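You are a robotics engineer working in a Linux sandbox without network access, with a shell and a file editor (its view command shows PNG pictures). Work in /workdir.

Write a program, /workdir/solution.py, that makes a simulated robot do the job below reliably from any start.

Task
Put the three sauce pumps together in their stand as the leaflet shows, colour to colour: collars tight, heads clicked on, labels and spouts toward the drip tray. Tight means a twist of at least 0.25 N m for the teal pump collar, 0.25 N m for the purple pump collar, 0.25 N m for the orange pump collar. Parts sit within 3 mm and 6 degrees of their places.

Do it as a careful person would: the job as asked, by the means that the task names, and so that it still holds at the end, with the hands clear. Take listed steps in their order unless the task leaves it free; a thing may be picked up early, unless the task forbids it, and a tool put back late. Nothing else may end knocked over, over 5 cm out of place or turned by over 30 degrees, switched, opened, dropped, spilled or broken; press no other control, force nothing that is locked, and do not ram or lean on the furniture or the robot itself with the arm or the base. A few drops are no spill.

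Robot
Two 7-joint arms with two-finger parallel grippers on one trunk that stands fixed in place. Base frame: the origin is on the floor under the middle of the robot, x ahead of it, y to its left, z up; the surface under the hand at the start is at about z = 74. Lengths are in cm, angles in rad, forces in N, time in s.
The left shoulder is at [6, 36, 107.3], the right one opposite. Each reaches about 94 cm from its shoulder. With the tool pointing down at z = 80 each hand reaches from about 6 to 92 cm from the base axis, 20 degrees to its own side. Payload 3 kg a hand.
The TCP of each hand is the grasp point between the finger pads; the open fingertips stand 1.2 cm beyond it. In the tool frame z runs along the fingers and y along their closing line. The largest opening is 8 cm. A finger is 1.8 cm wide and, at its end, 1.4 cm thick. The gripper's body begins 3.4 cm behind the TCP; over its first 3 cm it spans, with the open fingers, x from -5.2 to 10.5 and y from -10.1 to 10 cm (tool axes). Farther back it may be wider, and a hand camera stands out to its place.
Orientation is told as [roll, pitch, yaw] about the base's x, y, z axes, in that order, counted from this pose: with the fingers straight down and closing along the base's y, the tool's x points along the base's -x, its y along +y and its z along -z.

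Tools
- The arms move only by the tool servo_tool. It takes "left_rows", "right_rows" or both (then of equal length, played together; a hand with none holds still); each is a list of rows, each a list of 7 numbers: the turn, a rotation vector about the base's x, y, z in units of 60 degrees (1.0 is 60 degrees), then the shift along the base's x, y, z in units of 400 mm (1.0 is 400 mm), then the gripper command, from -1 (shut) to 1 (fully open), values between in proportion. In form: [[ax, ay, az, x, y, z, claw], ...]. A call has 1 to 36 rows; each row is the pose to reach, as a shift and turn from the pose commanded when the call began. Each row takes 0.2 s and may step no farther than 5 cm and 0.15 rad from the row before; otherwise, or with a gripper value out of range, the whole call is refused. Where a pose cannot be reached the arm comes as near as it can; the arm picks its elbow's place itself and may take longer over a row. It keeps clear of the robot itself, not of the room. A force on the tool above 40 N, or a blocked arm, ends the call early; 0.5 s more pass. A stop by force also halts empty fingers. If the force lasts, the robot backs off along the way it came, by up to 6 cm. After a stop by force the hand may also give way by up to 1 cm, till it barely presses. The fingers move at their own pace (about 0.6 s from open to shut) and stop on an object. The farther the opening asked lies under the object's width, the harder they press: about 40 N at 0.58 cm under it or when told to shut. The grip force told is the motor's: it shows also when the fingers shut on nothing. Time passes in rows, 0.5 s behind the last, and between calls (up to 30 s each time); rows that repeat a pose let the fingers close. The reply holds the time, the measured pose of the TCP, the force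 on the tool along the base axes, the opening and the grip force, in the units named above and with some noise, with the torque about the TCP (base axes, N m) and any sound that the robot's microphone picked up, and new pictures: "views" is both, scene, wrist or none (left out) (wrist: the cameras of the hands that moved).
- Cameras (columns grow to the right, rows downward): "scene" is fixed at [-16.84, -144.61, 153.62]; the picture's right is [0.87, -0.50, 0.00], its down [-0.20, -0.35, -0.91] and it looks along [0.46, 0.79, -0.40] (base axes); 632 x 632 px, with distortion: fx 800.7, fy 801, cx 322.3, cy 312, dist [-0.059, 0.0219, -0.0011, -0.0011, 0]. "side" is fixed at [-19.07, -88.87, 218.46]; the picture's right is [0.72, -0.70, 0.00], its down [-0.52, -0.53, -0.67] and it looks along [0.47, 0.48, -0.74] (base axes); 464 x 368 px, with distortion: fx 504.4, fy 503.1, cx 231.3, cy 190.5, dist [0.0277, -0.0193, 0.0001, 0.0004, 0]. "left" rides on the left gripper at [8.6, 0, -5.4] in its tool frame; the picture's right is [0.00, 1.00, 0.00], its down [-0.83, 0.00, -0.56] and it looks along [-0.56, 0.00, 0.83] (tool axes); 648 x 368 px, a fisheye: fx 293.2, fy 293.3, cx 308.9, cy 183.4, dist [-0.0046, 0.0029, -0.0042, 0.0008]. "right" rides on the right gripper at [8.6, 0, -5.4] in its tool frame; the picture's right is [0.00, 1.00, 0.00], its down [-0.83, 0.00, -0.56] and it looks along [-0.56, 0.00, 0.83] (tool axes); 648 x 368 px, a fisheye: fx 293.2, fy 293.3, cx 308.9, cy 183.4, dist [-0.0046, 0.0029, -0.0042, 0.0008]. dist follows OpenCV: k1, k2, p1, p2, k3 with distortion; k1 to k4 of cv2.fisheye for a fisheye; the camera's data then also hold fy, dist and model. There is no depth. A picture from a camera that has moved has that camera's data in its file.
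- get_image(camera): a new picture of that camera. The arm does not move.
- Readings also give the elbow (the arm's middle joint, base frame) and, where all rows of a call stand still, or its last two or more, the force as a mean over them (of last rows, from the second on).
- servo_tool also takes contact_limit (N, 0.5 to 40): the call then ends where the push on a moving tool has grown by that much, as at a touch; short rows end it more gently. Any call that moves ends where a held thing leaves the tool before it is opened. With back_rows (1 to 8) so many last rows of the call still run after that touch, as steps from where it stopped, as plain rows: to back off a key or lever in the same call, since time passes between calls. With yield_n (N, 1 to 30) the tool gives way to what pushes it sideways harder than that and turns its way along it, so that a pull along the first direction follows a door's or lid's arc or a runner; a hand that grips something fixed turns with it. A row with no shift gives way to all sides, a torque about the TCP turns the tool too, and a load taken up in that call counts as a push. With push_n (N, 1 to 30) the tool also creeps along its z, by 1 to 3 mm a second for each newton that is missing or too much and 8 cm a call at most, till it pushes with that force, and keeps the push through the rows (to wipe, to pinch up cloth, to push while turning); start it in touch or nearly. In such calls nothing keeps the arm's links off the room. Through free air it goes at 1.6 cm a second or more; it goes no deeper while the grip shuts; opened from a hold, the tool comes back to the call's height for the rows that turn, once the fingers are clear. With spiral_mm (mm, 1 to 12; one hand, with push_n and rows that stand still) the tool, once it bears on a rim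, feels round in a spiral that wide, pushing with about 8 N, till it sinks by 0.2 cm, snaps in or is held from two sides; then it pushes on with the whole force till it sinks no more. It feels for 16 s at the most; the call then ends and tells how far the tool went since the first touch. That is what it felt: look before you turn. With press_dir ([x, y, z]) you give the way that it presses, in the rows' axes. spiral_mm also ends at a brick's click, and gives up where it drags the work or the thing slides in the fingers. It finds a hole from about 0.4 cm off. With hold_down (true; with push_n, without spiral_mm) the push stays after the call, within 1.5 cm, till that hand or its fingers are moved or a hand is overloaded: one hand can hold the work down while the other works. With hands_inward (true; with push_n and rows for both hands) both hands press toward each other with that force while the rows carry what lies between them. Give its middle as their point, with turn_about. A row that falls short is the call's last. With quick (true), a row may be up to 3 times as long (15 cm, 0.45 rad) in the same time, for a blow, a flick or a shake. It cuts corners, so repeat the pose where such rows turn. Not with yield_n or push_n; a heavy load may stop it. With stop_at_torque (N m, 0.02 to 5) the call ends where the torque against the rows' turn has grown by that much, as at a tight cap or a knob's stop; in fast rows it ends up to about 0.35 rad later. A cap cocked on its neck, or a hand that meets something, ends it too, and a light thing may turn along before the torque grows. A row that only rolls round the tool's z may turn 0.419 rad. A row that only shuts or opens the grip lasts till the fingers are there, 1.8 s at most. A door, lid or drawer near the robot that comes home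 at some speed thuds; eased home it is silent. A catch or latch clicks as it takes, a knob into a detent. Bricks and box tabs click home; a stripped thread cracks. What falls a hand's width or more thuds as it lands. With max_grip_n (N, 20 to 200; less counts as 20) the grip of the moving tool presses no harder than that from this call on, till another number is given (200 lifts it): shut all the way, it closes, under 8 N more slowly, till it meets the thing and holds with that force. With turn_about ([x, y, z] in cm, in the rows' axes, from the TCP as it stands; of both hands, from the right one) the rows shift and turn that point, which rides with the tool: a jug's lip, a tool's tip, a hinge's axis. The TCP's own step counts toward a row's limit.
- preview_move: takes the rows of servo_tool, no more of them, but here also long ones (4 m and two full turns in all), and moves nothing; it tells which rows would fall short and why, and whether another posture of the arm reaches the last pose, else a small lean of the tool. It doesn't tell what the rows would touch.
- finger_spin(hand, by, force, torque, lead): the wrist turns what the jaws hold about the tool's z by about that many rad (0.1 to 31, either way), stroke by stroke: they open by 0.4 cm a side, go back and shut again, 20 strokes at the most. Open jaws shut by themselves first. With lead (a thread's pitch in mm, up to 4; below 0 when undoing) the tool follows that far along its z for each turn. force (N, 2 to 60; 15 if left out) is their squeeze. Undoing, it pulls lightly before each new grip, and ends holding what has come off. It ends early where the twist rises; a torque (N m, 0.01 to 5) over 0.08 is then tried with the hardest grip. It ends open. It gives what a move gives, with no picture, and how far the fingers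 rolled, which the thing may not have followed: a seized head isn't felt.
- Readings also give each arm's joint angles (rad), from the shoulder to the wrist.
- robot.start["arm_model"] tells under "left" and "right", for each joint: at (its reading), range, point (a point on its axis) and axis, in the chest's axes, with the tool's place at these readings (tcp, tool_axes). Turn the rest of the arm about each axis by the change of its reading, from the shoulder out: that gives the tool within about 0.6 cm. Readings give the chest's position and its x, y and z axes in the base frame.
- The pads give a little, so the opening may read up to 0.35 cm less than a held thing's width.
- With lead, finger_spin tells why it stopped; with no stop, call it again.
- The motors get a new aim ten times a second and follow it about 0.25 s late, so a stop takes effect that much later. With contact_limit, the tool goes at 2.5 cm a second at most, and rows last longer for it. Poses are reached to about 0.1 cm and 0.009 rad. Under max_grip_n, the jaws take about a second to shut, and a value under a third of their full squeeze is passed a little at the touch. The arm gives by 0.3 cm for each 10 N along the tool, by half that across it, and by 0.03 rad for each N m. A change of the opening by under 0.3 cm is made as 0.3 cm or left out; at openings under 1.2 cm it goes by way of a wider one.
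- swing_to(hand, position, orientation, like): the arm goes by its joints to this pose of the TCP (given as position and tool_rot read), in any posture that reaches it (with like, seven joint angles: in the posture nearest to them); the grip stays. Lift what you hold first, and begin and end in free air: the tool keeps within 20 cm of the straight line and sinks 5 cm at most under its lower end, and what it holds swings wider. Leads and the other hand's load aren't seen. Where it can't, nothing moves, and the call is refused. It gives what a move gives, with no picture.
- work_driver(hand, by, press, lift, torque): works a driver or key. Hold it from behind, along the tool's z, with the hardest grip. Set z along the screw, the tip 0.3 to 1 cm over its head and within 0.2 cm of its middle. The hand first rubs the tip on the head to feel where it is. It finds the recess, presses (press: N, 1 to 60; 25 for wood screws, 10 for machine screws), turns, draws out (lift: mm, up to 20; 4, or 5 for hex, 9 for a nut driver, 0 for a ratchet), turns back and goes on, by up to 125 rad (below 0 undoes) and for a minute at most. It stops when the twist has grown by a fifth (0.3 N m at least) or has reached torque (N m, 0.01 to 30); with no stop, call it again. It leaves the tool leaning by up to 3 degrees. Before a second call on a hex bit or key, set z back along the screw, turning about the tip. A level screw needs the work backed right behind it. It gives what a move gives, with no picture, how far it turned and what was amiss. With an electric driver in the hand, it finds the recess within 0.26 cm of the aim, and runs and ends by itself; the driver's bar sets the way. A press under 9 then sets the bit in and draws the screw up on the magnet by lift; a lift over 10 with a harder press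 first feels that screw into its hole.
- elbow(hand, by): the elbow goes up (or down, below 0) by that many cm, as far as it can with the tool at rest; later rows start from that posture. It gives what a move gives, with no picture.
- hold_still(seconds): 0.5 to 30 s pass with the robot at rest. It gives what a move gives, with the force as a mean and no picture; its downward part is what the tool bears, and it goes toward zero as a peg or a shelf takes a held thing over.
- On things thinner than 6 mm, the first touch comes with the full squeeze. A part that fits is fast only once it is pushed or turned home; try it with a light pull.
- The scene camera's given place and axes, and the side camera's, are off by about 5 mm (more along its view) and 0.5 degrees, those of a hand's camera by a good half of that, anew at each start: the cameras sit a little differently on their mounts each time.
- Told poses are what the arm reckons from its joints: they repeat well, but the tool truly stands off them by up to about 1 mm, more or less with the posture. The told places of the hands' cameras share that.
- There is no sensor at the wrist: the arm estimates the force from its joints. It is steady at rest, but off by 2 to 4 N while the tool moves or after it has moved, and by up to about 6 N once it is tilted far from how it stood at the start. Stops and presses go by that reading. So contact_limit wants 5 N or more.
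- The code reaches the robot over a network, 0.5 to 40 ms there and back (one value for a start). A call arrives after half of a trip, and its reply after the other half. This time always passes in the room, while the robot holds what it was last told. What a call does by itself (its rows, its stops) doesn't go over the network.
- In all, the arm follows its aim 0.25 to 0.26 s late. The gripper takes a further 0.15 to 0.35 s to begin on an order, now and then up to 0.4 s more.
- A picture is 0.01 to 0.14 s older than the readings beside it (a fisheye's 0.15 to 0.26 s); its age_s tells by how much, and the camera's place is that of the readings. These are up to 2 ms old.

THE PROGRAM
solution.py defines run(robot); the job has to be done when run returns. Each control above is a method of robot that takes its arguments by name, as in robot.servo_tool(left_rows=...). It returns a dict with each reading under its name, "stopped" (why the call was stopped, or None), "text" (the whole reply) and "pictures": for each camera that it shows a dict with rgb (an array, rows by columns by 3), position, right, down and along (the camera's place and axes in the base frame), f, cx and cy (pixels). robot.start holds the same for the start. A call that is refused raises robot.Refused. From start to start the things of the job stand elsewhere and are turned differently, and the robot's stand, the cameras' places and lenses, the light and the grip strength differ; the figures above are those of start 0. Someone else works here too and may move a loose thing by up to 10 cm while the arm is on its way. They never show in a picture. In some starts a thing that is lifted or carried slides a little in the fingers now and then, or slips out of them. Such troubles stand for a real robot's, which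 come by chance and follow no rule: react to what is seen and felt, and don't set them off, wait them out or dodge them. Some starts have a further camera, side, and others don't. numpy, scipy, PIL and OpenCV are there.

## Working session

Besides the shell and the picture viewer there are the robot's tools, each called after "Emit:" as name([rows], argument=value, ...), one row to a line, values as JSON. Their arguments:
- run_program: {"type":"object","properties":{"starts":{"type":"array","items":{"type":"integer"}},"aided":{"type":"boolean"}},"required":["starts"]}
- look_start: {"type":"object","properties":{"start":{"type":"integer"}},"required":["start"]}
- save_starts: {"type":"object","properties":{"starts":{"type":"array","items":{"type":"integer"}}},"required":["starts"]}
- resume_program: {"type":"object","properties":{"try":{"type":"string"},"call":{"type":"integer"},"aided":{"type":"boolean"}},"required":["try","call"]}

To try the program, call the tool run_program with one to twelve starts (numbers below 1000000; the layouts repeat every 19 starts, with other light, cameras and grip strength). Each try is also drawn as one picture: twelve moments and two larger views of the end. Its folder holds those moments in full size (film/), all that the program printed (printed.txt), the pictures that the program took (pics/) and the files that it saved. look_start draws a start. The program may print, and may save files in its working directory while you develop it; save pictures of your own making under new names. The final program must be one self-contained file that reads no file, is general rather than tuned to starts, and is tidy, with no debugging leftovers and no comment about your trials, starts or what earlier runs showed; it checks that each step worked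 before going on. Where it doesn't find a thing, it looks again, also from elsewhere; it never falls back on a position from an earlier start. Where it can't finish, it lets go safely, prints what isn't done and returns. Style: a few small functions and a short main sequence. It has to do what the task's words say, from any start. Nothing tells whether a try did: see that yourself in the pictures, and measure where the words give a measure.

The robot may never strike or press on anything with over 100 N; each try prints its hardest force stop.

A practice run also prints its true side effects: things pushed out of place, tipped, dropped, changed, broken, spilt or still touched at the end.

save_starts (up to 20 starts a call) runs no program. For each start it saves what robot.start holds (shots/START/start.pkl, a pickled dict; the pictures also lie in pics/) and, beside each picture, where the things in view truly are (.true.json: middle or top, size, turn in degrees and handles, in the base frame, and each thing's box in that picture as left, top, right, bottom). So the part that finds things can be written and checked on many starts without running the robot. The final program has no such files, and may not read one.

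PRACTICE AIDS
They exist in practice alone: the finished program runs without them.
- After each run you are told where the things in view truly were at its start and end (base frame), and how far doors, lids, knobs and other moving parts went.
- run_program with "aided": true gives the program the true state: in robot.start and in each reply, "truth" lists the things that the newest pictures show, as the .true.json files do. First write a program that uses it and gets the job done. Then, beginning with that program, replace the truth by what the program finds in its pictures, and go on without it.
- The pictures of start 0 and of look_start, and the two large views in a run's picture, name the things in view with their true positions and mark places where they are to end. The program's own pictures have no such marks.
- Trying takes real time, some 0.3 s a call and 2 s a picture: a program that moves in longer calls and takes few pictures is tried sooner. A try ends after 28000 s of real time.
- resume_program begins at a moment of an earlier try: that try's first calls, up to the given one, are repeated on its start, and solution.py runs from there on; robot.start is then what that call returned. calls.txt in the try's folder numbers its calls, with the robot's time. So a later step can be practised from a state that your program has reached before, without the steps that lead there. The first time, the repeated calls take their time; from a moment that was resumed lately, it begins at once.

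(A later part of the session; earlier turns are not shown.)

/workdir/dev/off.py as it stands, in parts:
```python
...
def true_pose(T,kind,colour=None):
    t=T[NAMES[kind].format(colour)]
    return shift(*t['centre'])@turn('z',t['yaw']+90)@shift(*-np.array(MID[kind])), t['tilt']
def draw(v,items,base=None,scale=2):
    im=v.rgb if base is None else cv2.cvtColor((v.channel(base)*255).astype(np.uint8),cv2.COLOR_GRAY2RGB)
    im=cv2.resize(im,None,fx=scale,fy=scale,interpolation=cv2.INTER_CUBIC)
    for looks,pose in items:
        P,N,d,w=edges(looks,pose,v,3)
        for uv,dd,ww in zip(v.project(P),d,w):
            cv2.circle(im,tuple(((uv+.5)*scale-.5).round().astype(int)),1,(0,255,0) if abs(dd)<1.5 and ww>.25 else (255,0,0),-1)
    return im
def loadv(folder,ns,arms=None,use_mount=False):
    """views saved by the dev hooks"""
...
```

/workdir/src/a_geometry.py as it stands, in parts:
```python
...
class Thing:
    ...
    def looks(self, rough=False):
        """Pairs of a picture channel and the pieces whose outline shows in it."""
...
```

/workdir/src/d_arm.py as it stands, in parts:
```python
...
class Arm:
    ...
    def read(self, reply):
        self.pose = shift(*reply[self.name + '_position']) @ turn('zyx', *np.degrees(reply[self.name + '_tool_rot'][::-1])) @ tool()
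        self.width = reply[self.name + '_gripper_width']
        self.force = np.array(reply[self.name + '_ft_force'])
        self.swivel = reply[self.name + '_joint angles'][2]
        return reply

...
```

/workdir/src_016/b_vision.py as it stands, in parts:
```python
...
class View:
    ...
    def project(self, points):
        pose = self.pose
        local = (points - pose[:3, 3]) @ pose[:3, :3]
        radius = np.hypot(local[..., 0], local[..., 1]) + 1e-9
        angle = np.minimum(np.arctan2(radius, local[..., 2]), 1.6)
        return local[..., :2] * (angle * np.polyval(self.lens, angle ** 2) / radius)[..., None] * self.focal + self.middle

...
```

```bash
cd /workdir; awk '/seat orange tube/{f=1} f' runs/020_start77/log.txt | head -70 | cut -c1-330
```

```text
 289.6 c134 v48 seat orange tube right 3.0 (array([ 0.03, -0.05,  0.  ]), np.float64(44.16050752078296)) (array([ 0.12, -0.12,  0.  ]), np.float64(45.07717346168073))
 300.7 c137 v49    confirm [0.45 0.41] 0.14
 300.7 c137 v49    refit [ 77.45 -24.43  83.06] yaw -2.8 tilt 11.0 ERR [-0.35 -0.43  0.26] yaw 0.0 truetilt 0
 302.1 c139 v50    confirm [0.47 0.46] 0.01
 302.1 c139 v50    refit [ 77.47 -24.35  83.02] yaw -5.3 tilt 9.7 ERR [-0.33 -0.35  0.22] yaw 0.0 truetilt 0
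 306.3 c141 v50    feel 0.02 [1.7 0.9 1.4] 
 308.3 c142 v50    grip 1.26 [ 1.8  1.3 -0.1]
 312.2 c144 v51    in hand 0.33 0.33 0.2 [ 0.    0.    0.2   0.01 -0.05  0.  ] was [70.12 -2.57 93.81] yaw -0.0 tilt 0.1 ERR [-0.38 -0.47  0.11] yaw 0.0 truetilt 10 now [70.14 -2.54 93.62] yaw -0.0 tilt 0.1 ERR [-0.36 -0.44 -0.08] yaw 0.0 truetilt 10
 312.2 c144 v51    stand 0.8 [66.94  6.   75.5 ] yaw 0.0 tilt 0.0 ERR [ 0.04  0.   -0.  ] yaw 0.0 truetilt 0
 315.1 c146 v51    feel 8.7 [-2.  -1.   0.4] stopped in row 5 (right hand): the force on the tool changed
 327.6 c147 v51       [right p=[70.14 -2.55 93.71] w=1.26 F=[1.  0.1 1.6]] ['the right tool went since the first touch: [0.1, -0.14, -0.85]', 'stopped in row 2 (right hand): it sank and bears again, or is held from two sides; the commanded pose is now the measured one']
 328.9 c148 v51    feel 5.86 [-0.1  0.9 -0.5] stopped in row 4 (right hand): the force on the tool changed
 331.7 c151 v52    in hand 0.31 0.31 0.16 [-0.01 -0.   -0.16  0.   -0.02 -0.  ] was [70.13 -2.54 93.85] yaw -0.1 tilt 0.1 ERR [-1.17 -1.14 -0.35] yaw 0.0 truetilt 27 now [70.12 -2.55 94.01] yaw -0.1 tilt 0.1 ERR [-1.18 -1.15 -0.19] yaw 0.0 truetilt 27
 331.7 c151 v52    stand 0.78 [66.93  6.01 75.5 ] yaw 0.0 tilt 0.0 ERR [ 0.03  0.01 -0.  ] yaw 0.0 truetilt 0
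 336.4 c153 v52    feel 5.92 [0.3 1.1 0.6] stopped in row 14 (right hand): the force on the tool change
 343.4 c154 v52       [right p=[70.6  -1.83 88.14] w=1.28 F=[0.9 0.8 1.5]] ['the right tool went since the first touch: [0.51, 0.66, -5.3]', 'stopped in row 2 (right hand): it sank and bears again, or is held from two sides; the commanded pose is now the measured one']
 344.7 c155 v52    feel 0.49 [0.  0.8 1.8] stopped in row 4 (right hand): the force on the tool changed
 348.2 c158 v53    in hand 0.24 0.24 0.21 [-0.01  0.   -0.21  0.   -0.   -0.  ] was [70.09 -2.54 93.73] yaw 0.2 tilt 0.3 ERR [-1.91 -1.94 -0.97] yaw 0.0 truetilt 45 now [70.05 -2.58 93.93] yaw 0.2 tilt 0.3 ERR [-1.95 -1.98 -0.77] yaw 0.0 truetilt 45
 348.2 c158 v53    stand 0.78 [66.93  6.02 75.5 ] yaw 0.0 tilt 0.0 ERR [ 0.03  0.02 -0.  ] yaw 0.0 truetilt 0
 356.4 c160 v53    feel 1.11 [ 0.9 -0.8  1. ] stopped in row 32 (right hand): the force on the tool change
 360.6 c161 v53       [right p=[70.41 -1.97 88.16] w=1.28 F=[ 0.3  0.7 -0.4]] ['the right tool went since the first touch: [0.31, 0.39, -0.56]', 'stopped in row 2 (right hand): it sank and bears again, or is held from two sides; the commanded pose is now the measured one']
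 362.0 c162 v53    feel 0.47 [0.5 0.4 0.6] stopped in row 4 (right hand): the force on the tool changed
 366.6 c165 v54    in hand 0.33 0.33 0.22 [-0.01 -0.   -0.22  0.01 -0.03 -0.  ] was [70.11 -2.54 93.77] yaw -0.0 tilt 0.1 ERR [-1.09 -1.14 -0.33] yaw 0.0 truetilt 27 now [70.12 -2.54 93.99] yaw -0.0 tilt 0.1 ERR [-1.08 -1.14 -0.11] yaw 0.0 truetilt 27
 366.6 c165 v54    stand 0.81 [66.92  5.98 75.5 ] yaw 0.0 tilt 0.0 ERR [ 0.02 -0.02 -0.  ] yaw 0.0 truetilt 0
 374.2 c167 v54    feel 1.99 [ 3.2 -0.6 -0.3] stopped in row 29 (right hand): the force on the tool change
 391.7 c168 v54       [right p=[70.38 -3.07 88.69] w=1.26 F=[4.8 3.2 7.5]] ['the right tool went since the first touch: [0.17, -0.56, -0.37]']
 393.0 c169 v54    feel 1.14 [ 1.9  1.2 -0.3] stopped in row 4 (right hand): the force on the tool changed
 397.9 c172 v55    in hand 0.21 0.21 0.19 [-0.01  0.   -0.19  0.01  0.01 -0.01] was [70.08 -2.5  93.73] yaw 0.3 tilt 0.3 ERR [-2.62 -2.6  -2.17] yaw 0.0 truetilt 69 now [70.02 -2.56 93.9 ] yaw 0.3 tilt 0.3 ERR [-2.68 -2.66 -2.  ] yaw 0.0 truetilt 69
 397.9 c172 v55    stand 0.75 [66.92  5.99 75.5 ] yaw 0.0 tilt 0.0 ERR [ 0.02 -0.01 -0.  ] yaw 0.0 truetilt 0
 406.6 c174 v55    feel 0.4 [-1.1 -1.   2. ] stopped in row 34 (right hand): the force on the tool change
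 423.7 c175 v55       [right p=[69.87 -2.7  87.87] w=1.24 F=[0.4 0.5 8.5]] ['the right tool went since the first touch: [-0.24, -0.21, -0.07]']
 424.9 c176 v55    feel 0.35 [-0.5  1.4  0.4] stopped in row 3 (right hand): the force on the tool changed
 430.0 c179 v56    in hand 0.44 0.44 0.28 [-0.01 -0.   -0.28 -0.   -0.02  0.  ] was [70.07 -2.49 93.75] yaw 0.2 tilt 0.3 ERR [-1.33 -1.29 -0.35] yaw 0.0 truetilt 33 now [70.11 -2.45 94.03] yaw 0.2 tilt 0.3 ERR [-1.29 -1.25 -0.07] yaw 0.0 truetilt 33
 430.0 c179 v56    stand 0.79 [66.94  5.98 75.5 ] yaw 0.0 tilt 0.0 ERR [ 0.04 -0.02 -0.  ] yaw 0.0 truetilt 0
 437.6 c181 v56    feel 1.91 [ 1.2  0.9 -2.4] stopped in row 29 (right hand): the force on the tool change
 454.9 c182 v56       [right p=[69.92 -2.72 88.72] w=1.24 F=[5.  0.3 7.1]] ['the right tool went since the first touch: [-0.34, -0.2, -0.26]']
 456.1 c183 v56    feel 1.38 [1.7 0.2 0.5] stopped in row 3 (right hand): the force on the tool changed
 458.5 c184 v56 TROUBLE the orange tube does not go in
 461.8 c186 v57    in hand 0.17 0.17 0.15 [ 0.   -0.    0.15  0.    0.    0.  ] was [ 77.41 -24.35  94.82] yaw -5.3 tilt 9.8 ERR [-1.99 -1.65 -0.28] yaw 0.0 truetilt 36 now [ 77.37 -24.38  94.68] yaw -5.3 tilt 9.9 ERR [-2.03 -1.68 -0.42] yaw 0.0 truetilt 36
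 469.3 c188 v57    feel 2.65 [0.3 1.2 1.6] stopped in row 29 (right hand): the force on the tool change
 493.3 c201 v62 scan orange tube 0.26 [ 76.46 -24.09  83.89] yaw 2.0 tilt 14.8 ERR [-3.14 -1.29 -2.11] yaw 0.0 truetilt 85
 508.9 c209 v66   near orange tube 0.26 [ 76.11 -23.82  83.99] yaw -152.6 tilt 24.5 ERR [-3.49 -1.02 -2.01] yaw 0.0 truetilt 85
 526.9 c219 v71 scan orange tube 0.47 [46.65 -3.72 84.27] yaw 0.6 tilt 27.1 ERR [-32.95  19.08  -1.73] yaw 0.0 truetilt 85
 544.6 c227 v75   near orange tube 0.23 [52.36  2.48 84.12] yaw -1.2 tilt 9.0 ERR [-27.24  25.28  -1.88] yaw 0.0 truetilt 85
 569.5 c238 v80 scan orange tube 0.25 [69.46 -2.61 81.91] yaw 172.0 tilt 93.0 ERR [-10.14  20.19  -4.09] yaw 0.0 truetilt 85
 597.7 c248 v84   near orange tube 0.17 [62.    3.48 87.06] yaw -148.4 tilt 136.9 ERR [-17.6   26.28   1.06] yaw 0.0 truetilt 85
 602.8 c251 v85       [right p=[ 50.46  -7.87 102.11] w=7.99 F=[0.  0.7 0.7]] ['right hand out of reach, approached as far as the arm can: row 1']
 602.8 c251 v85    elbow 0.703
 615.9 c258 v88       [right p=[ 31.42 -14.09 102.14] w=7.99 F=[ 1.3  0.8 -0.8]] ['right hand out of reach, approached as far as the arm can: row 1']
 615.9 c258 v88    elbow 0.288
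 618.6 c260 v89 scan orange tube 0.29 [69.72 -1.38 80.15] yaw -166.5 tilt 88.0 ERR [-9.88 21.42 -5.85] yaw 0.0 truetilt 85
 634.4 c267 v92       [right p=[67.93 -6.21 95.29] w=7.99 F=[-1.3 -1.4 -0.7]] ['right hand out of reach, approached as far as the arm can: row 1']
 634.4 c267 v92    elbow 0.255
 638.5 c269 v93   near orange tube 0.19 [61.25  1.04 90.29] yaw -80.7 tilt 95.0 ERR [-18.35  23.84   4.29] yaw 0.0 truetilt 85
 652.2 c274 v94       [left p=[ 34.05  18.82 102.16] w=7.99 F=[-1.2  0.3 -2. ]] ['left hand out of reach, approached as far as the arm can: row 1']
 652.2 c274 v94    elbow 0.236
 664.3 c281 v97       [left p=[ 50.45  32.06 102.2 ] w=7.99 F=[-1.2 -1.5 -1.2]] ['left hand out of reach, approached as far as the arm can: row 1']
 664.3 c281 v97    elbow -0.398
 667.0 c283 v98 scan orange tube 0.39 [63.77 -1.97 80.57] yaw 7.1 tilt 82.9 ERR [-15.83  20.83  -5.43] yaw 0.0 truetilt 85
 687.1 c290 v100       [right p=[61.13 -1.65 95.97] w=7.99 F=[ 0.  -0.6 -1.5]] ['right hand out of reach, approached as far as the arm can: row 1']
 687.1 c290 v100    elbow 0.051
 695.5 c294 v102   near orange tube 0.21 [66.5  -1.31 83.94] yaw 33.1 tilt 158.9 ERR [-13.1   21.49  -2.06] yaw 0.0 truetilt 85
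 721.9 c306 v107 scan orange tube 0.47 [47.59 16.97 85.07] yaw 2.1 tilt 30.6 ERR [-32.01  39.77  -0.93] yaw 0.0 truetilt 85
 737.8 c313 v110       [left p=[ 42.6   17.75 101.7 ] w=7.99 F=[-1.  -0.2 -2.1]] ['left hand out of reach, approached as far as the arm can: row 1']
 737.8 c313 v110    elbow 0.312
 741.1 c315 v111   near orange tube 0.25 [52.69  9.25 84.99] yaw 1.7 tilt 27.5 ERR [-26.91  32.05  -1.01] yaw 0.0 truetilt 85
 741.1 c315 v111 TROUBLE the orange tube is not to be seen
 759.2 c325 v116 scan orange tube 0.24 [69.52 -2.48 81.92] yaw 174.2 tilt 93.0 ERR [-10.08  20.32  -4.08] yaw 0.0 truetilt 85
 780.3 c332 v118       [right p=[63.27 -2.21 97.04] w=7.99 F=[-1.  -0.1 -0.8]] ['right hand out of reach, approached as far as the arm can: row 1']
 780.3 c332 v118    elbow 0.257
```

```bash
cd /workdir && grep -n -B8 -A22 "TROUBLE" runs/020_start82/log.txt | cut -c1-260
```

```text
93- 326.5 c154 v59 seat orange tube right 3.2 (array([ 0., -0.,  0.]), np.float64(15.430370642344194)) (array([ 0., -0.,  0.]), np.float64(44.72258836930618))
94- 338.4 c157 v60    confirm [0.35 0.45] 0.18
95- 338.4 c157 v60    refit [ 77.86 -33.89  82.8 ] yaw 61.9 tilt 0.0 ERR [0.06 0.11 0.  ] yaw 0.0 truetilt 0
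96- 340.4 c159 v61    confirm [0.32 0.36] 0.13
97- 340.4 c159 v61    refit [ 77.89 -33.87  82.8 ] yaw 55.7 tilt 0.0 ERR [0.09 0.13 0.  ] yaw 0.0 truetilt 0
98- 344.5 c161 v61    feel -0.0 [-1.   0.2  1.5] 
99- 346.2 c162 v61    grip 1.28 [-0.9 -0.3  1.8]
100- 347.4 c163 v61       [right p=[ 77.83 -33.9   96.89] w=0.0 F=[1.  0.6 1.8]] ['stopped in row 4 (right hand): the held thing left the tool; the commanded pose is now the measured one']
101: 347.4 c163 v61 TROUBLE the orange tube slipped out of the fingers
102- 368.8 c175 v66 scan orange tube 0.6 [ 77.79 -34.17  82.92] yaw -1.5 tilt 4.5 ERR [-0.01 -0.17  0.12] yaw 0.0 truetilt 0
103- 385.0 c183 v70   near orange tube 0.58 [ 77.83 -33.92  82.8 ] yaw 0.2 tilt 0.0 ERR [0.03 0.08 0.  ] yaw 0.0 truetilt 0
104- 385.0 c183 v70 seat orange tube right 3.2 (array([-0., -0.,  0.]), np.float64(15.210921699663075)) (array([ 0., -0.,  0.]), np.float64(44.72258836930615))
105- 395.1 c185 v71    confirm [0.38 0.43] 0.15
106- 395.1 c185 v71    refit [ 77.86 -33.92  82.8 ] yaw -11.3 tilt 0.0 ERR [0.06 0.08 0.  ] yaw 0.0 truetilt 0
107- 397.1 c187 v72    confirm [0.31 0.36] 0.14
108- 397.1 c187 v72    refit [ 77.89 -33.92  82.8 ] yaw -18.7 tilt 0.0 ERR [0.09 0.08 0.  ] yaw 0.0 truetilt 0
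109- 401.4 c189 v72    feel -0.05 [-0.1  0.3  2. ] 
110- 403.1 c190 v72    grip 1.26 [0.1 0.4 2. ]
111- 407.0 c192 v73    in hand 0.48 0.48 0.06 [-0.    0.02 -0.05 -0.03  0.    0.  ] was [ 70.05 -12.27  93.82] yaw 29.9 tilt 0.2 ERR [0.05 0.13 0.02] yaw 0.0 truetilt 1 now [ 70.03 -12.25  93.87] yaw 29.9 tilt 0.2 ERR [0.03 0.15 0.07] yaw 0.0 truetilt 1
112- 407.0 c192 v73    stand 0.81 [67.02 -3.8  75.49] yaw -0.2 tilt 0.0 ERR [ 0.02  0.2  -0.01] yaw -0.2 truetilt 0
113- 415.9 c194 v73    feel 0.04 [0.5 1.2 0.1] stopped in row 35 (right hand): the force on the tool change
114- 418.5 c197 v74    let go 0.5 [ 0.09  0.02 -0.   -0.3   0.09 -0.33] [ 70.22 -12.26  83.43] yaw 29.6 tilt 0.3 ERR [0.12 0.14 0.03] yaw 0.0 truetilt 0
115- 418.5 c197 v74 DONE orange tube [ 70.22 -12.26  83.43] yaw 29.6 tilt 0.3 ERR [0.12 0.14 0.03] yaw 0.0 truetilt 0
116- 418.5 c197 v74 seat purple tube right 3.7 (array([-0.,  0.,  0.]), np.float64(22.77863656813677)) (array([ 0., -0.,  0.]), np.float64(44.722588369306166))
117- 424.3 c199 v75    confirm [0.67 0.69] 0.05
118- 424.3 c199 v75    refit [ 77.88 -26.07  82.8 ] yaw 157.4 tilt 0.0 ERR [0.08 0.13 0.  ] yaw 0.0 truetilt 0
119- 425.7 c201 v76    confirm [0.67 0.72] 0.06
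120- 425.7 c201 v76    refit [ 77.88 -26.04  82.8 ] yaw 154.2 tilt 0.0 ERR [0.08 0.16 0.  ] yaw 0.0 truetilt 0
121- 429.8 c203 v76    feel 0.04 [0.  0.6 0.4] 
122- 431.5 c204 v76    grip 1.26 [0.  0.5 0.4]
123- 435.6 c206 v77    in hand 0.48 0.48 0.13 [-0.01  0.02 -0.13 -0.04  0.    0.  ] was [70.09 -3.88 93.76] yaw 179.7 tilt 0.2 ERR [-0.01  0.02 -0.04] yaw 0.0 truetilt 0 now [70.08 -3.86 93.89] yaw 179.7 tilt 0.2 ERR [-0.02  0.04  0.09] yaw 0.0 truetilt 0
--
230- 913.2 c330 v108 seat orange head right 1.4 (array([ 0., -0.,  0.]), np.float64(-0.07969846593249486)) (array([-0., -0.,  0.]), np.float64(-0.2774116306938197))
231- 923.1 c333 v109    confirm [0.74 0.8 ] 0.07
232- 923.1 c333 v109    refit [ 61.39 -41.93  76.5 ] yaw -0.5 tilt 0.0 ERR [-0.01  0.17 -0.  ] yaw -0.5 truetilt 0
233- 924.5 c335 v110    confirm [0.54 0.68] 0.1
234- 924.5 c335 v110    refit [ 61.4  -41.91  76.5 ] yaw -0.6 tilt 0.0 ERR [-0.    0.19 -0.  ] yaw -0.6 truetilt 0
235- 927.6 c337 v110    feel -0.05 [0.7 0.  0.4] 
236- 929.0 c338 v110    grip 2.44 [ 0.4 -0.2  0.6]
237- 932.0 c339 v110       [right p=[ 68.11 -21.56  95.03] w=0.0 F=[-1.2  1.2  0.4]] ['heard: thud', 'stopped in row 13 (right hand): the held thing left the tool; the commanded pose is now the measured one']
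238: 932.0 c339 v110 TROUBLE the orange head slipped out of the fingers
239- 953.1 c351 v115 scan orange head 0.9 [ 65.02 -26.63  76.5 ] yaw 28.0 tilt 0.0 ERR [ 0.02  0.17 -0.  ] yaw 0.0 truetilt 0
240- 953.1 c351 v115 seat orange head right 1.4 (array([ 0., -0.,  0.]), np.float64(28.047117835489026)) (array([-0., -0.,  0.]), np.float64(-0.2774116306938197))
241- 962.6 c353 v116    confirm [0.7  0.71] 0.24
242- 962.6 c353 v116    refit [ 65.04 -26.62  76.5 ] yaw 27.9 tilt 0.0 ERR [ 0.04  0.18 -0.  ] yaw -0.1 truetilt 0
243- 964.0 c355 v117    confirm [0.48 0.64] 0.15
244- 964.0 c355 v117    refit [ 65.03 -26.61  76.5 ] yaw 27.6 tilt 0.0 ERR [ 0.03  0.19 -0.  ] yaw -0.4 truetilt 0
245- 967.2 c357 v117    feel -0.05 [1.6 0.7 1.4] 
246- 968.3 c358 v117    grip 2.44 [1.7 0.6 1.3]
247- 971.8 c360 v118    in hand 0.63 0.63 0.09 [-0.    0.05 -0.05 -0.18 -0.01 -0.89] was [ 67.74 -12.31  92.71] yaw 0.1 tilt 0.1 ERR [ 0.04  0.19 -0.09] yaw -0.9 truetilt 2 now [ 67.74 -12.3   92.76] yaw 1.0 tilt 0.2 ERR [ 0.04  0.2  -0.04] yaw 0.0 truetilt 2
248- 971.8 c360 v118    stand 0.75 [67.01 -3.83 75.49] yaw -0.2 tilt 0.0 ERR [ 0.01  0.17 -0.01] yaw -0.2 truetilt 0
249- 971.8 c360 v118    under 0.76 [ 70.12 -12.34  85.4 ] yaw -0.2 tilt 0.0 ERR [ 0.02  0.16 -0.  ] yaw 0.0 truetilt 0
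250- 975.1 c362 v118    feel -0.22 [-1.3  1.2 -0.2] stopped in row 7 (right hand): the force on the tool changed
251- 978.4 c363 v118       [right p=[ 70.26 -12.31  90.86] w=2.44 F=[-3.7  0.  19.3]] ['heard: snap']
252- 978.4 c363 v118    click [ 70.26 -12.31  90.86] [-3.7  0.  19.3] None
253- 979.3 c364 v118    after [ 70.26 -12.3   90.86] [-3.7  0.  19.2]
254- 980.5 c365 v118    eased [ 70.15 -12.36  90.88] [-0.7  2.2  4. ]
255- 983.1 c368 v119    let go 0.49 [ 0.03  0.09 -0.01 -0.24 -0.03  0.53] [ 67.83 -12.25  89.83] yaw 0.3 tilt 0.1 ERR [ 0.13  0.15 -0.07] yaw -0.7 truetilt 2
256- 994.1 c374 v122 inspect orange head 0.71 [ 67.74 -12.27  89.85] yaw 0.3 tilt 2.4 ERR [ 0.04  0.13 -0.05] yaw -0.7 truetilt 2
257- 994.1 c374 v122 DONE orange head [ 67.74 -12.27  89.85] yaw 0.3 tilt 2.4 ERR [ 0.04  0.13 -0.05] yaw -0.7 truetilt 2
258- 994.1 c374 v122 seat purple head right 1.6 (array([ 0., -0.,  0.]), np.float64(-0.062293423330331166)) (array([-0., -0.,  0.]), np.float64(-0.2774116306938197))
259-1000.8 c376 v123    confirm [0.69 0.91] 0.11
260-1000.8 c376 v123    refit [ 59.01 -33.82  76.5 ] yaw -0.5 tilt 0.0 ERR [ 0.01  0.18 -0.  ] yaw -0.5 truetilt 0
```

```bash
cd /workdir && head -32 runs/020_start77/log.txt | cut -c1-200; cat dev/off.py; grep -h -E "(scan|near|refit).*" runs/020*/log.txt | grep -E "tube" | awk '$1<200' | cut -c1-150
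```

```text
   0.0 c0 v2 stand 0.66 [67.15  5.64 75.5 ] yaw 0.2 tilt 0.0 ERR [ 0.15 -0.36  0.  ] yaw 0.2 truetilt 0
  19.6 c9 v6 calibrated right [66.99  5.98 75.5 ] yaw 0.0 tilt 0.0 ERR [-0.01 -0.02 -0.  ] yaw 0.0 truetilt 0 [-0.13  0.27 -0.06  0.03  0.11  0.13] 0.8994446345558632
  24.4 c12 v7       [right p=[ 76.06 -23.05 100.01] w=7.99 F=[ 0.8  0.7 -0.5]] ['right hand out of reach, approached as far as the arm can: row 1']
  24.4 c12 v7    elbow 0.405
  38.6 c20 v11 scan orange collar 0.71 [ 72.22 -11.18  75.93] yaw 116.2 tilt 30.0 ERR [-0.08  0.02  0.03] yaw 0.0 truetilt 31
  53.4 c28 v15   near orange collar 0.86 [ 72.26 -11.17  75.87] yaw 5.0 tilt 29.0 ERR [-0.04  0.03 -0.03] yaw 0.0 truetilt 31
  53.4 c28 v15 scan purple collar 0.85 [ 71.11 -32.31  76.2 ] yaw 8.3 tilt 0.0 ERR [ 0.01 -0.01  0.  ] yaw 0.0 truetilt 0
  53.4 c28 v15 scan teal collar 0.9 [ 69.81 -24.    76.2 ] yaw 158.8 tilt 0.0 ERR [ 0.01 -0.    0.  ] yaw 0.0 truetilt 0
  53.4 c28 v15 scan orange head 0.92 [ 58.91 -31.8   76.5 ] yaw -0.2 tilt 0.0 ERR [ 0.01 -0.   -0.  ] yaw -0.2 truetilt 0
  53.4 c28 v15 scan purple head 0.96 [ 60.96 -21.83  76.5 ] yaw 154.2 tilt 0.0 ERR [ 0.06 -0.03 -0.  ] yaw 0.2 truetilt 0
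  53.4 c28 v15 scan teal head 0.95 [ 58.95 -16.23  76.5 ] yaw 0.1 tilt 0.0 ERR [ 0.05 -0.03 -0.  ] yaw 0.1 truetilt 0
  53.4 c28 v15 scan orange tube 0.56 [ 77.53 -24.21  82.99] yaw 43.0 tilt 6.3 ERR [-0.27 -0.21  0.19] yaw 0.0 truetilt 0
  64.3 c29 v15       [right p=[ 76.63 -11.12  93.92] w=7.99 F=[-1.4 -1.4 -2.1]] ['right hand out of reach, approached as far as the arm can: row 1']
  64.3 c29 v15    elbow 0.283
  77.9 c37 v19   near orange tube 0.51 [ 77.62 -24.27  82.99] yaw -0.9 tilt 6.6 ERR [-0.18 -0.27  0.19] yaw 0.0 truetilt 0
  77.9 c37 v19 scan purple tube 0.79 [ 77.78 -16.17  82.8 ] yaw 1.9 tilt 0.0 ERR [-0.02  0.03  0.  ] yaw 0.0 truetilt 0
  77.9 c37 v19 scan teal tube 0.81 [ 77.79 -31.8   82.8 ] yaw 120.9 tilt 0.0 ERR [-0.01 -0.    0.  ] yaw 0.0 truetilt 0
 102.6 c46 v23 calibrated left [66.91  5.92 75.5 ] yaw 0.1 tilt 0.0 ERR [-0.09 -0.08 -0.  ] yaw 0.1 truetilt 0 [ 0.05  0.05 -0.    0.25  0.23  0.15] 0.9410785959384435
 107.8 c49 v24       [left p=[ 75.35  36.71 102.16] w=7.99 F=[-0.4  0.2 -1.6]] ['left hand out of reach, approached as far as the arm can: row 1']
 107.8 c49 v24    elbow 0.312
 122.0 c57 v28 scan bottle 0.74 [76.96 35.75 80.44] yaw -0.3 tilt 0.9
 122.0 c57 v28 scan bottle 0.72 [67.49 43.61 80.6 ] yaw -23.6 tilt 0.0
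 122.0 c57 v28 scan bottle 0.64 [79.62 43.78 80.27] yaw 63.3 tilt 2.0
 122.0 c57 v28 scan tray 0.85 [53.29 29.4  75.99] yaw 85.0 tilt 0.0 ERR [-0.11 -0.1  -0.01] yaw 0.0 truetilt 0
 122.0 c57 v28 label purple 0.92
 122.0 c57 v28 label orange 0.75
 122.0 c57 v28 label teal 0.75
 122.0 c57 v28 seat tray left 3.0 (array([-0.,  0.,  0.]), np.float64(-4.960424190049508)) (array([-0., -0.,  0.]), np.float64(-89.92282653831927))
 135.5 c59 v29    confirm [0.81 0.89] 0.11
 135.5 c59 v29    refit [53.32 29.39 75.99] yaw 85.2 tilt 0.0 ERR [-0.08 -0.11 -0.01] yaw 0.2 truetilt 0
 136.9 c61 v30    confirm [0.71 0.78] 0.07
 136.9 c61 v30    refit [53.32 29.4  76.  ] yaw 85.2 tilt 0.0 ERR [-0.08 -0.1  -0.  ] yaw 0.2 truetilt 0
import pickle,sys,time,glob
for f in sorted(glob.glob('/workdir/src/[abc]_*.py')): exec(compile(open(f).read(),f,'exec'))
sys.path.insert(0,'/workdir'); from tools import tile
np.set_printoptions(precision=2,suppress=True,linewidth=220)
class FakeArm:
    def __init__(s): s.mount=np.eye(4)
def mkview(p,arm):
    arm.pose=shift(*p['p']); arm.pose[:3,:3]=p['R']; arm.width=p['width']
    v=View(p,arm); v.tag=p.get('tag'); return v
def survey(s):
    P=pickle.load(open(f'/workdir/data/survey{s}.pkl','rb'))
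    arms={'left':FakeArm(),'right':FakeArm()}
    T={}
    for p in P:
        for t in p['truth']: T[t['name']]=t
    return [mkview(p,arms[p['hand']]) for p in P],arms,T
NAMES={'bottle':'{} tasting bottle','collar':'{} pump collar','head':'{} pump head','tube':'{} pump tube','tray':'steel drip tray','stand':'pump stand'}
MID={'bottle':[0,0,5.4],'collar':[0,0,1],'head':[-2.35,0,1.3],'tube':[0,0,-2.4],'tray':[0,0,.8],'stand':[0,0,1.5]}
def true_pose(T,kind,colour=None):
    t=T[NAMES[kind].format(colour)]
    return shift(*t['centre'])@turn('z',t['yaw']+90)@shift(*-np.array(MID[kind])), t['tilt']
def draw(v,items,base=None,scale=2):
    im=v.rgb if base is None else cv2.cvtColor((v.channel(base)*255).astype(np.uint8),cv2.COLOR_GRAY2RGB)
    im=cv2.resize(im,None,fx=scale,fy=scale,interpolation=cv2.INTER_CUBIC)
    for looks,pose in items:
        P,N,d,w=edges(looks,pose,v,3)
        for uv,dd,ww in zip(v.project(P),d,w):
            cv2.circle(im,tuple(((uv+.5)*scale-.5).round().astype(int)),1,(0,255,0) if abs(dd)<1.5 and ww>.25 else (255,0,0),-1)
    return im
def loadv(folder,ns,arms=None,use_mount=False):
    """views saved by the dev hooks"""
    arms=arms or {'left':FakeArm(),'right':FakeArm()}; V=[]
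    for n in ns:
        p=pickle.load(open(f'{folder}/v/{n:03d}.pkl','rb')); p['rgb']=cv2.imdecode(p['png'],1)
        v=mkview(p,arms[p['hand']]); v.n=n; v.p=p; v.T={t['name']:t for t in (p['truth'] or [])}; V.append(v)
        if use_mount: v.arm.mount=p['mount']
    return V,arms
  53.4 c28 v15 scan orange tube 0.56 [ 77.53 -24.21  82.99] yaw 43.0 tilt 6.3 ERR [-0.27 -0.21  0.19] yaw 0.0 truetilt 0
  77.9 c37 v19   near orange tube 0.51 [ 77.62 -24.27  82.99] yaw -0.9 tilt 6.6 ERR [-0.18 -0.27  0.19] yaw 0.0 truetilt 0
  77.9 c37 v19 scan purple tube 0.79 [ 77.78 -16.17  82.8 ] yaw 1.9 tilt 0.0 ERR [-0.02  0.03  0.  ] yaw 0.0 truetilt 0
  77.9 c37 v19 scan teal tube 0.81 [ 77.79 -31.8   82.8 ] yaw 120.9 tilt 0.0 ERR [-0.01 -0.    0.  ] yaw 0.0 truetilt 0
  53.7 c28 v15 scan orange tube 0.58 [ 77.64 -24.42  83.03] yaw -0.2 tilt 8.7 ERR [-0.16 -0.42  0.23] yaw 0.0 truetilt 0
  76.9 c36 v19   near orange tube 0.53 [ 77.77 -23.96  82.8 ] yaw -10.9 tilt 0.0 ERR [-0.03  0.04  0.  ] yaw 0.0 truetilt 0
  76.9 c36 v19 scan purple tube 0.77 [ 77.71 -16.14  82.8 ] yaw -164.1 tilt 0.0 ERR [-0.09  0.06  0.  ] yaw 0.0 truetilt 0
  76.9 c36 v19 scan teal tube 0.79 [ 77.73 -31.8   82.8 ] yaw 88.9 tilt 0.0 ERR [-0.07  0.    0.  ] yaw 0.0 truetilt 0
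  53.9 c28 v15 scan orange tube 0.58 [ 77.63 -29.23  82.97] yaw 40.9 tilt 8.0 ERR [-0.17 -0.23  0.17] yaw 0.0 truetilt 0
  77.5 c36 v19   near orange tube 0.56 [ 77.9  -28.97  82.8 ] yaw -50.2 tilt 0.0 ERR [0.1  0.03 0.  ] yaw 0.0 truetilt 0
  77.5 c36 v19 scan purple tube 0.77 [ 77.83 -21.1   82.8 ] yaw -9.5 tilt 0.0 ERR [0.03 0.1  0.  ] yaw 0.0 truetilt 0
  77.5 c36 v19 scan teal tube 0.78 [ 77.82 -36.91  82.89] yaw -113.9 tilt 4.1 ERR [ 0.02 -0.11  0.09] yaw 0.0 truetilt 0
  97.2 c44 v23   near teal tube 0.79 [ 77.9  -36.79  82.8 ] yaw 38.5 tilt 0.0 ERR [0.1  0.01 0.  ] yaw 0.0 truetilt 0
  85.6 c43 v22 scan orange tube 0.58 [ 77.78 -34.22  83.01] yaw 77.5 tilt 6.2 ERR [-0.02 -0.22  0.21] yaw 0.0 truetilt 0
 104.0 c51 v26   near orange tube 0.59 [ 77.83 -33.88  82.8 ] yaw 75.4 tilt 0.0 ERR [0.03 0.12 0.  ] yaw 0.0 truetilt 0
 104.0 c51 v26 scan purple tube 0.8 [ 77.89 -26.08  82.8 ] yaw 157.8 tilt 0.0 ERR [0.09 0.12 0.  ] yaw 0.0 truetilt 0
 104.0 c51 v26 scan teal tube 0.79 [ 77.81 -41.74  82.8 ] yaw -4.8 tilt 0.0 ERR [0.01 0.06 0.  ] yaw 0.0 truetilt 0
  39.1 c20 v11 scan orange tube 0.55 [ 77.83 -34.41  83.01] yaw 81.7 tilt 6.7 ERR [ 0.03 -0.41  0.21] yaw 0.0 truetilt 0
  61.8 c28 v15   near orange tube 0.61 [ 77.81 -34.12  82.95] yaw -3.0 tilt 1.5 ERR [ 0.01 -0.12  0.15] yaw 0.0 truetilt 0
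  61.8 c28 v15 scan purple tube 0.78 [ 77.81 -26.24  82.8 ] yaw -154.7 tilt 0.0 ERR [ 0.01 -0.04  0.  ] yaw 0.0 truetilt 0
  61.8 c28 v15 scan teal tube 0.79 [ 77.8  -41.89  82.8 ] yaw 4.0 tilt 0.0 ERR [ 0.   -0.09  0.  ] yaw 0.0 truetilt 0
  52.4 c28 v15 scan orange tube 0.6 [ 77.63 -24.42  83.03] yaw 77.1 tilt 8.7 ERR [-0.17 -0.42  0.23] yaw 0.0 truetilt 0
  76.5 c37 v19   near orange tube 0.53 [ 77.89 -24.01  82.8 ] yaw -5.8 tilt 0.0 ERR [ 0.09 -0.01  0.  ] yaw 0.0 truetilt 0
  76.5 c37 v19 scan purple tube 0.79 [ 77.9  -16.23  82.8 ] yaw -3.4 tilt 0.0 ERR [ 0.1  -0.03  0.  ] yaw 0.0 truetilt 0
  76.5 c37 v19 scan teal tube 0.79 [ 77.84 -31.88  82.8 ] yaw -4.8 tilt 0.0 ERR [ 0.04 -0.08  0.  ] yaw 0.0 truetilt 0
```

```bash
cd /workdir && cat > dev/t20.py <<'E'
exec(open('/workdir/dev/off.py').read())
V,arms=loadv('runs/020_start77',[16,17,18,19,49,50],use_mount=True)
T={}
for v in V: T.update(v.T)
ims=[]
for c in ('orange','purple'):
  pose,_=true_pose(T,'tube',c); th=Thing('tube',c,pose)
  for base in (None,c):
    row=[]
    for v in V:
        im=draw(v,[(th.looks(),pose)] if base else [],base,5); u=(v.project(pose[:3,3]+[0,0,1.5])*5).astype(int)
        im=np.pad(im,((300,300),(300,300),(0,0)))[u[1]+160:u[1]+440,u[0]+170:u[0]+430]; row.append(cv2.resize(im,(260,280)) if im.size else np.zeros((280,260,3),np.uint8))
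    ims.append(np.hstack(row))
cv2.imwrite('tmp/a.png',np.vstack(ims)[...,::-1])
E
python dev/t20.py
```

```text
(no output)
```

View /workdir/tmp/a.png

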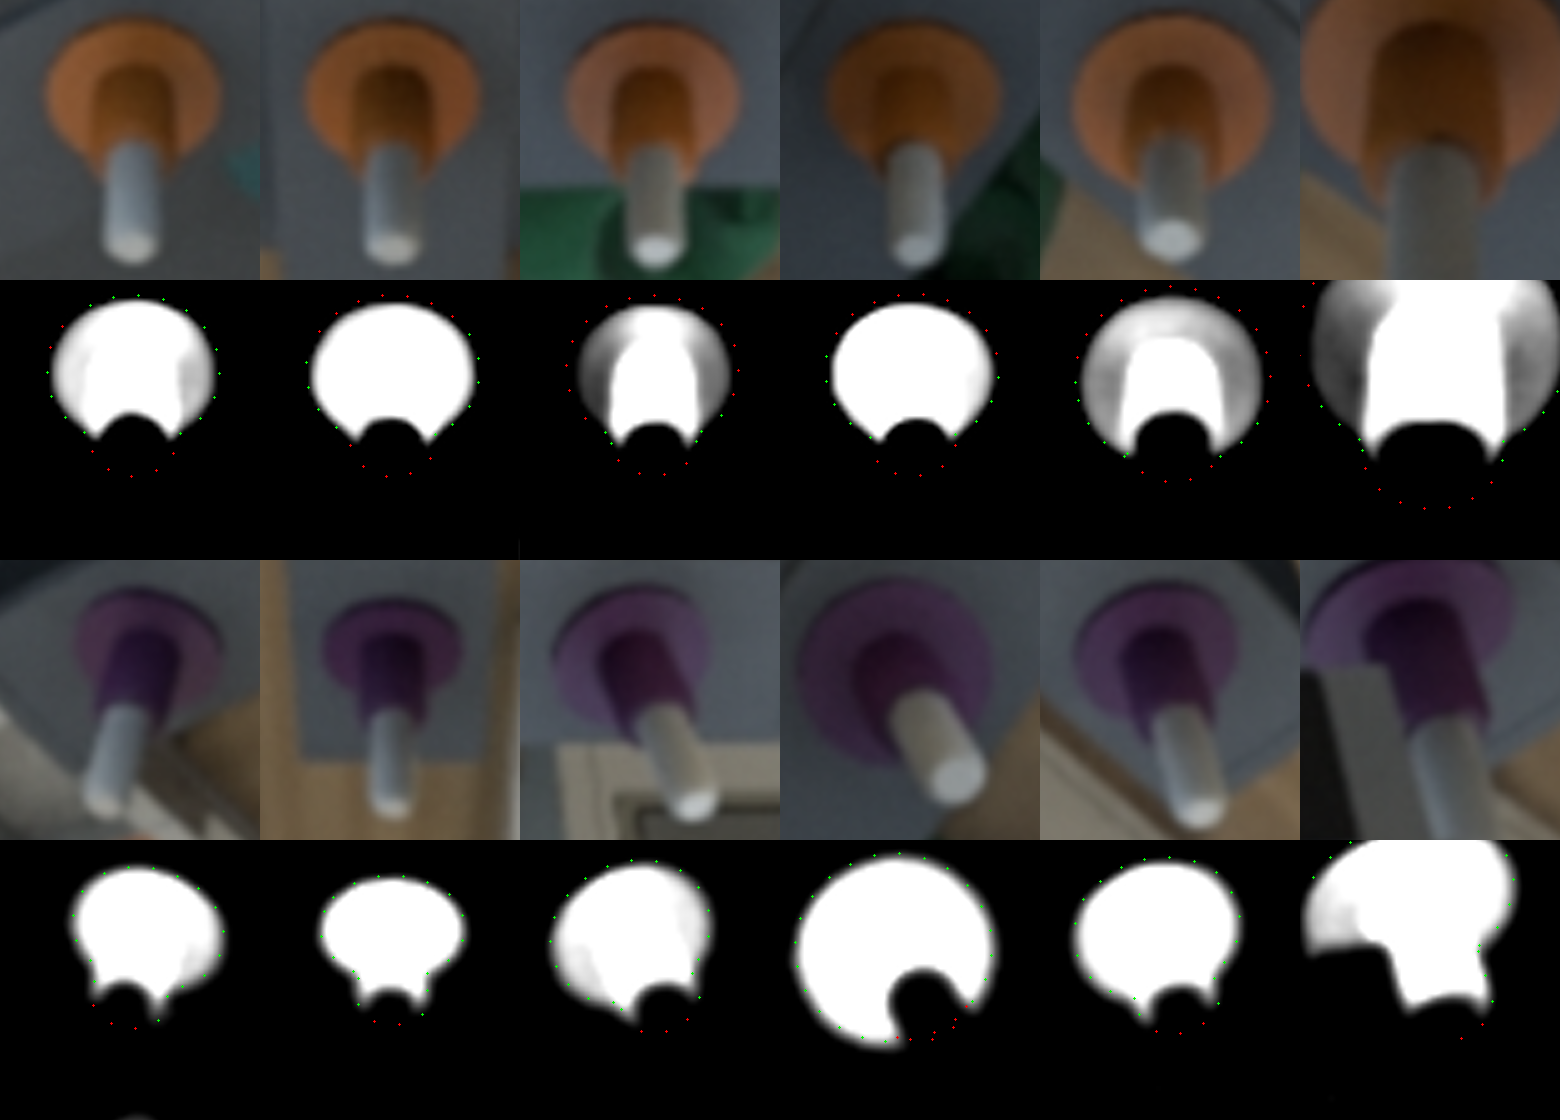

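```bash
cd /workdir && cat > dev/t21.py <<'E'
exec(open('/workdir/dev/off.py').read())
V,arms=loadv('runs/020_start77',[51,52,53,56,57],use_mount=True)
V+=loadv('runs/020_start82',[73,77],use_mount=True)[0]
ims=[cv2.resize(v.rgb[60:330,260:360],None,fx=2.3,fy=2.3,interpolation=cv2.INTER_CUBIC) for v in V]
ims=[np.clip((im/255.)**.7*300,0,255).astype(np.uint8) for im in ims]
cv2.imwrite('tmp/a.png',np.hstack(ims)[...,::-1])
E
python dev/t21.py
```

```text
(no output)
```

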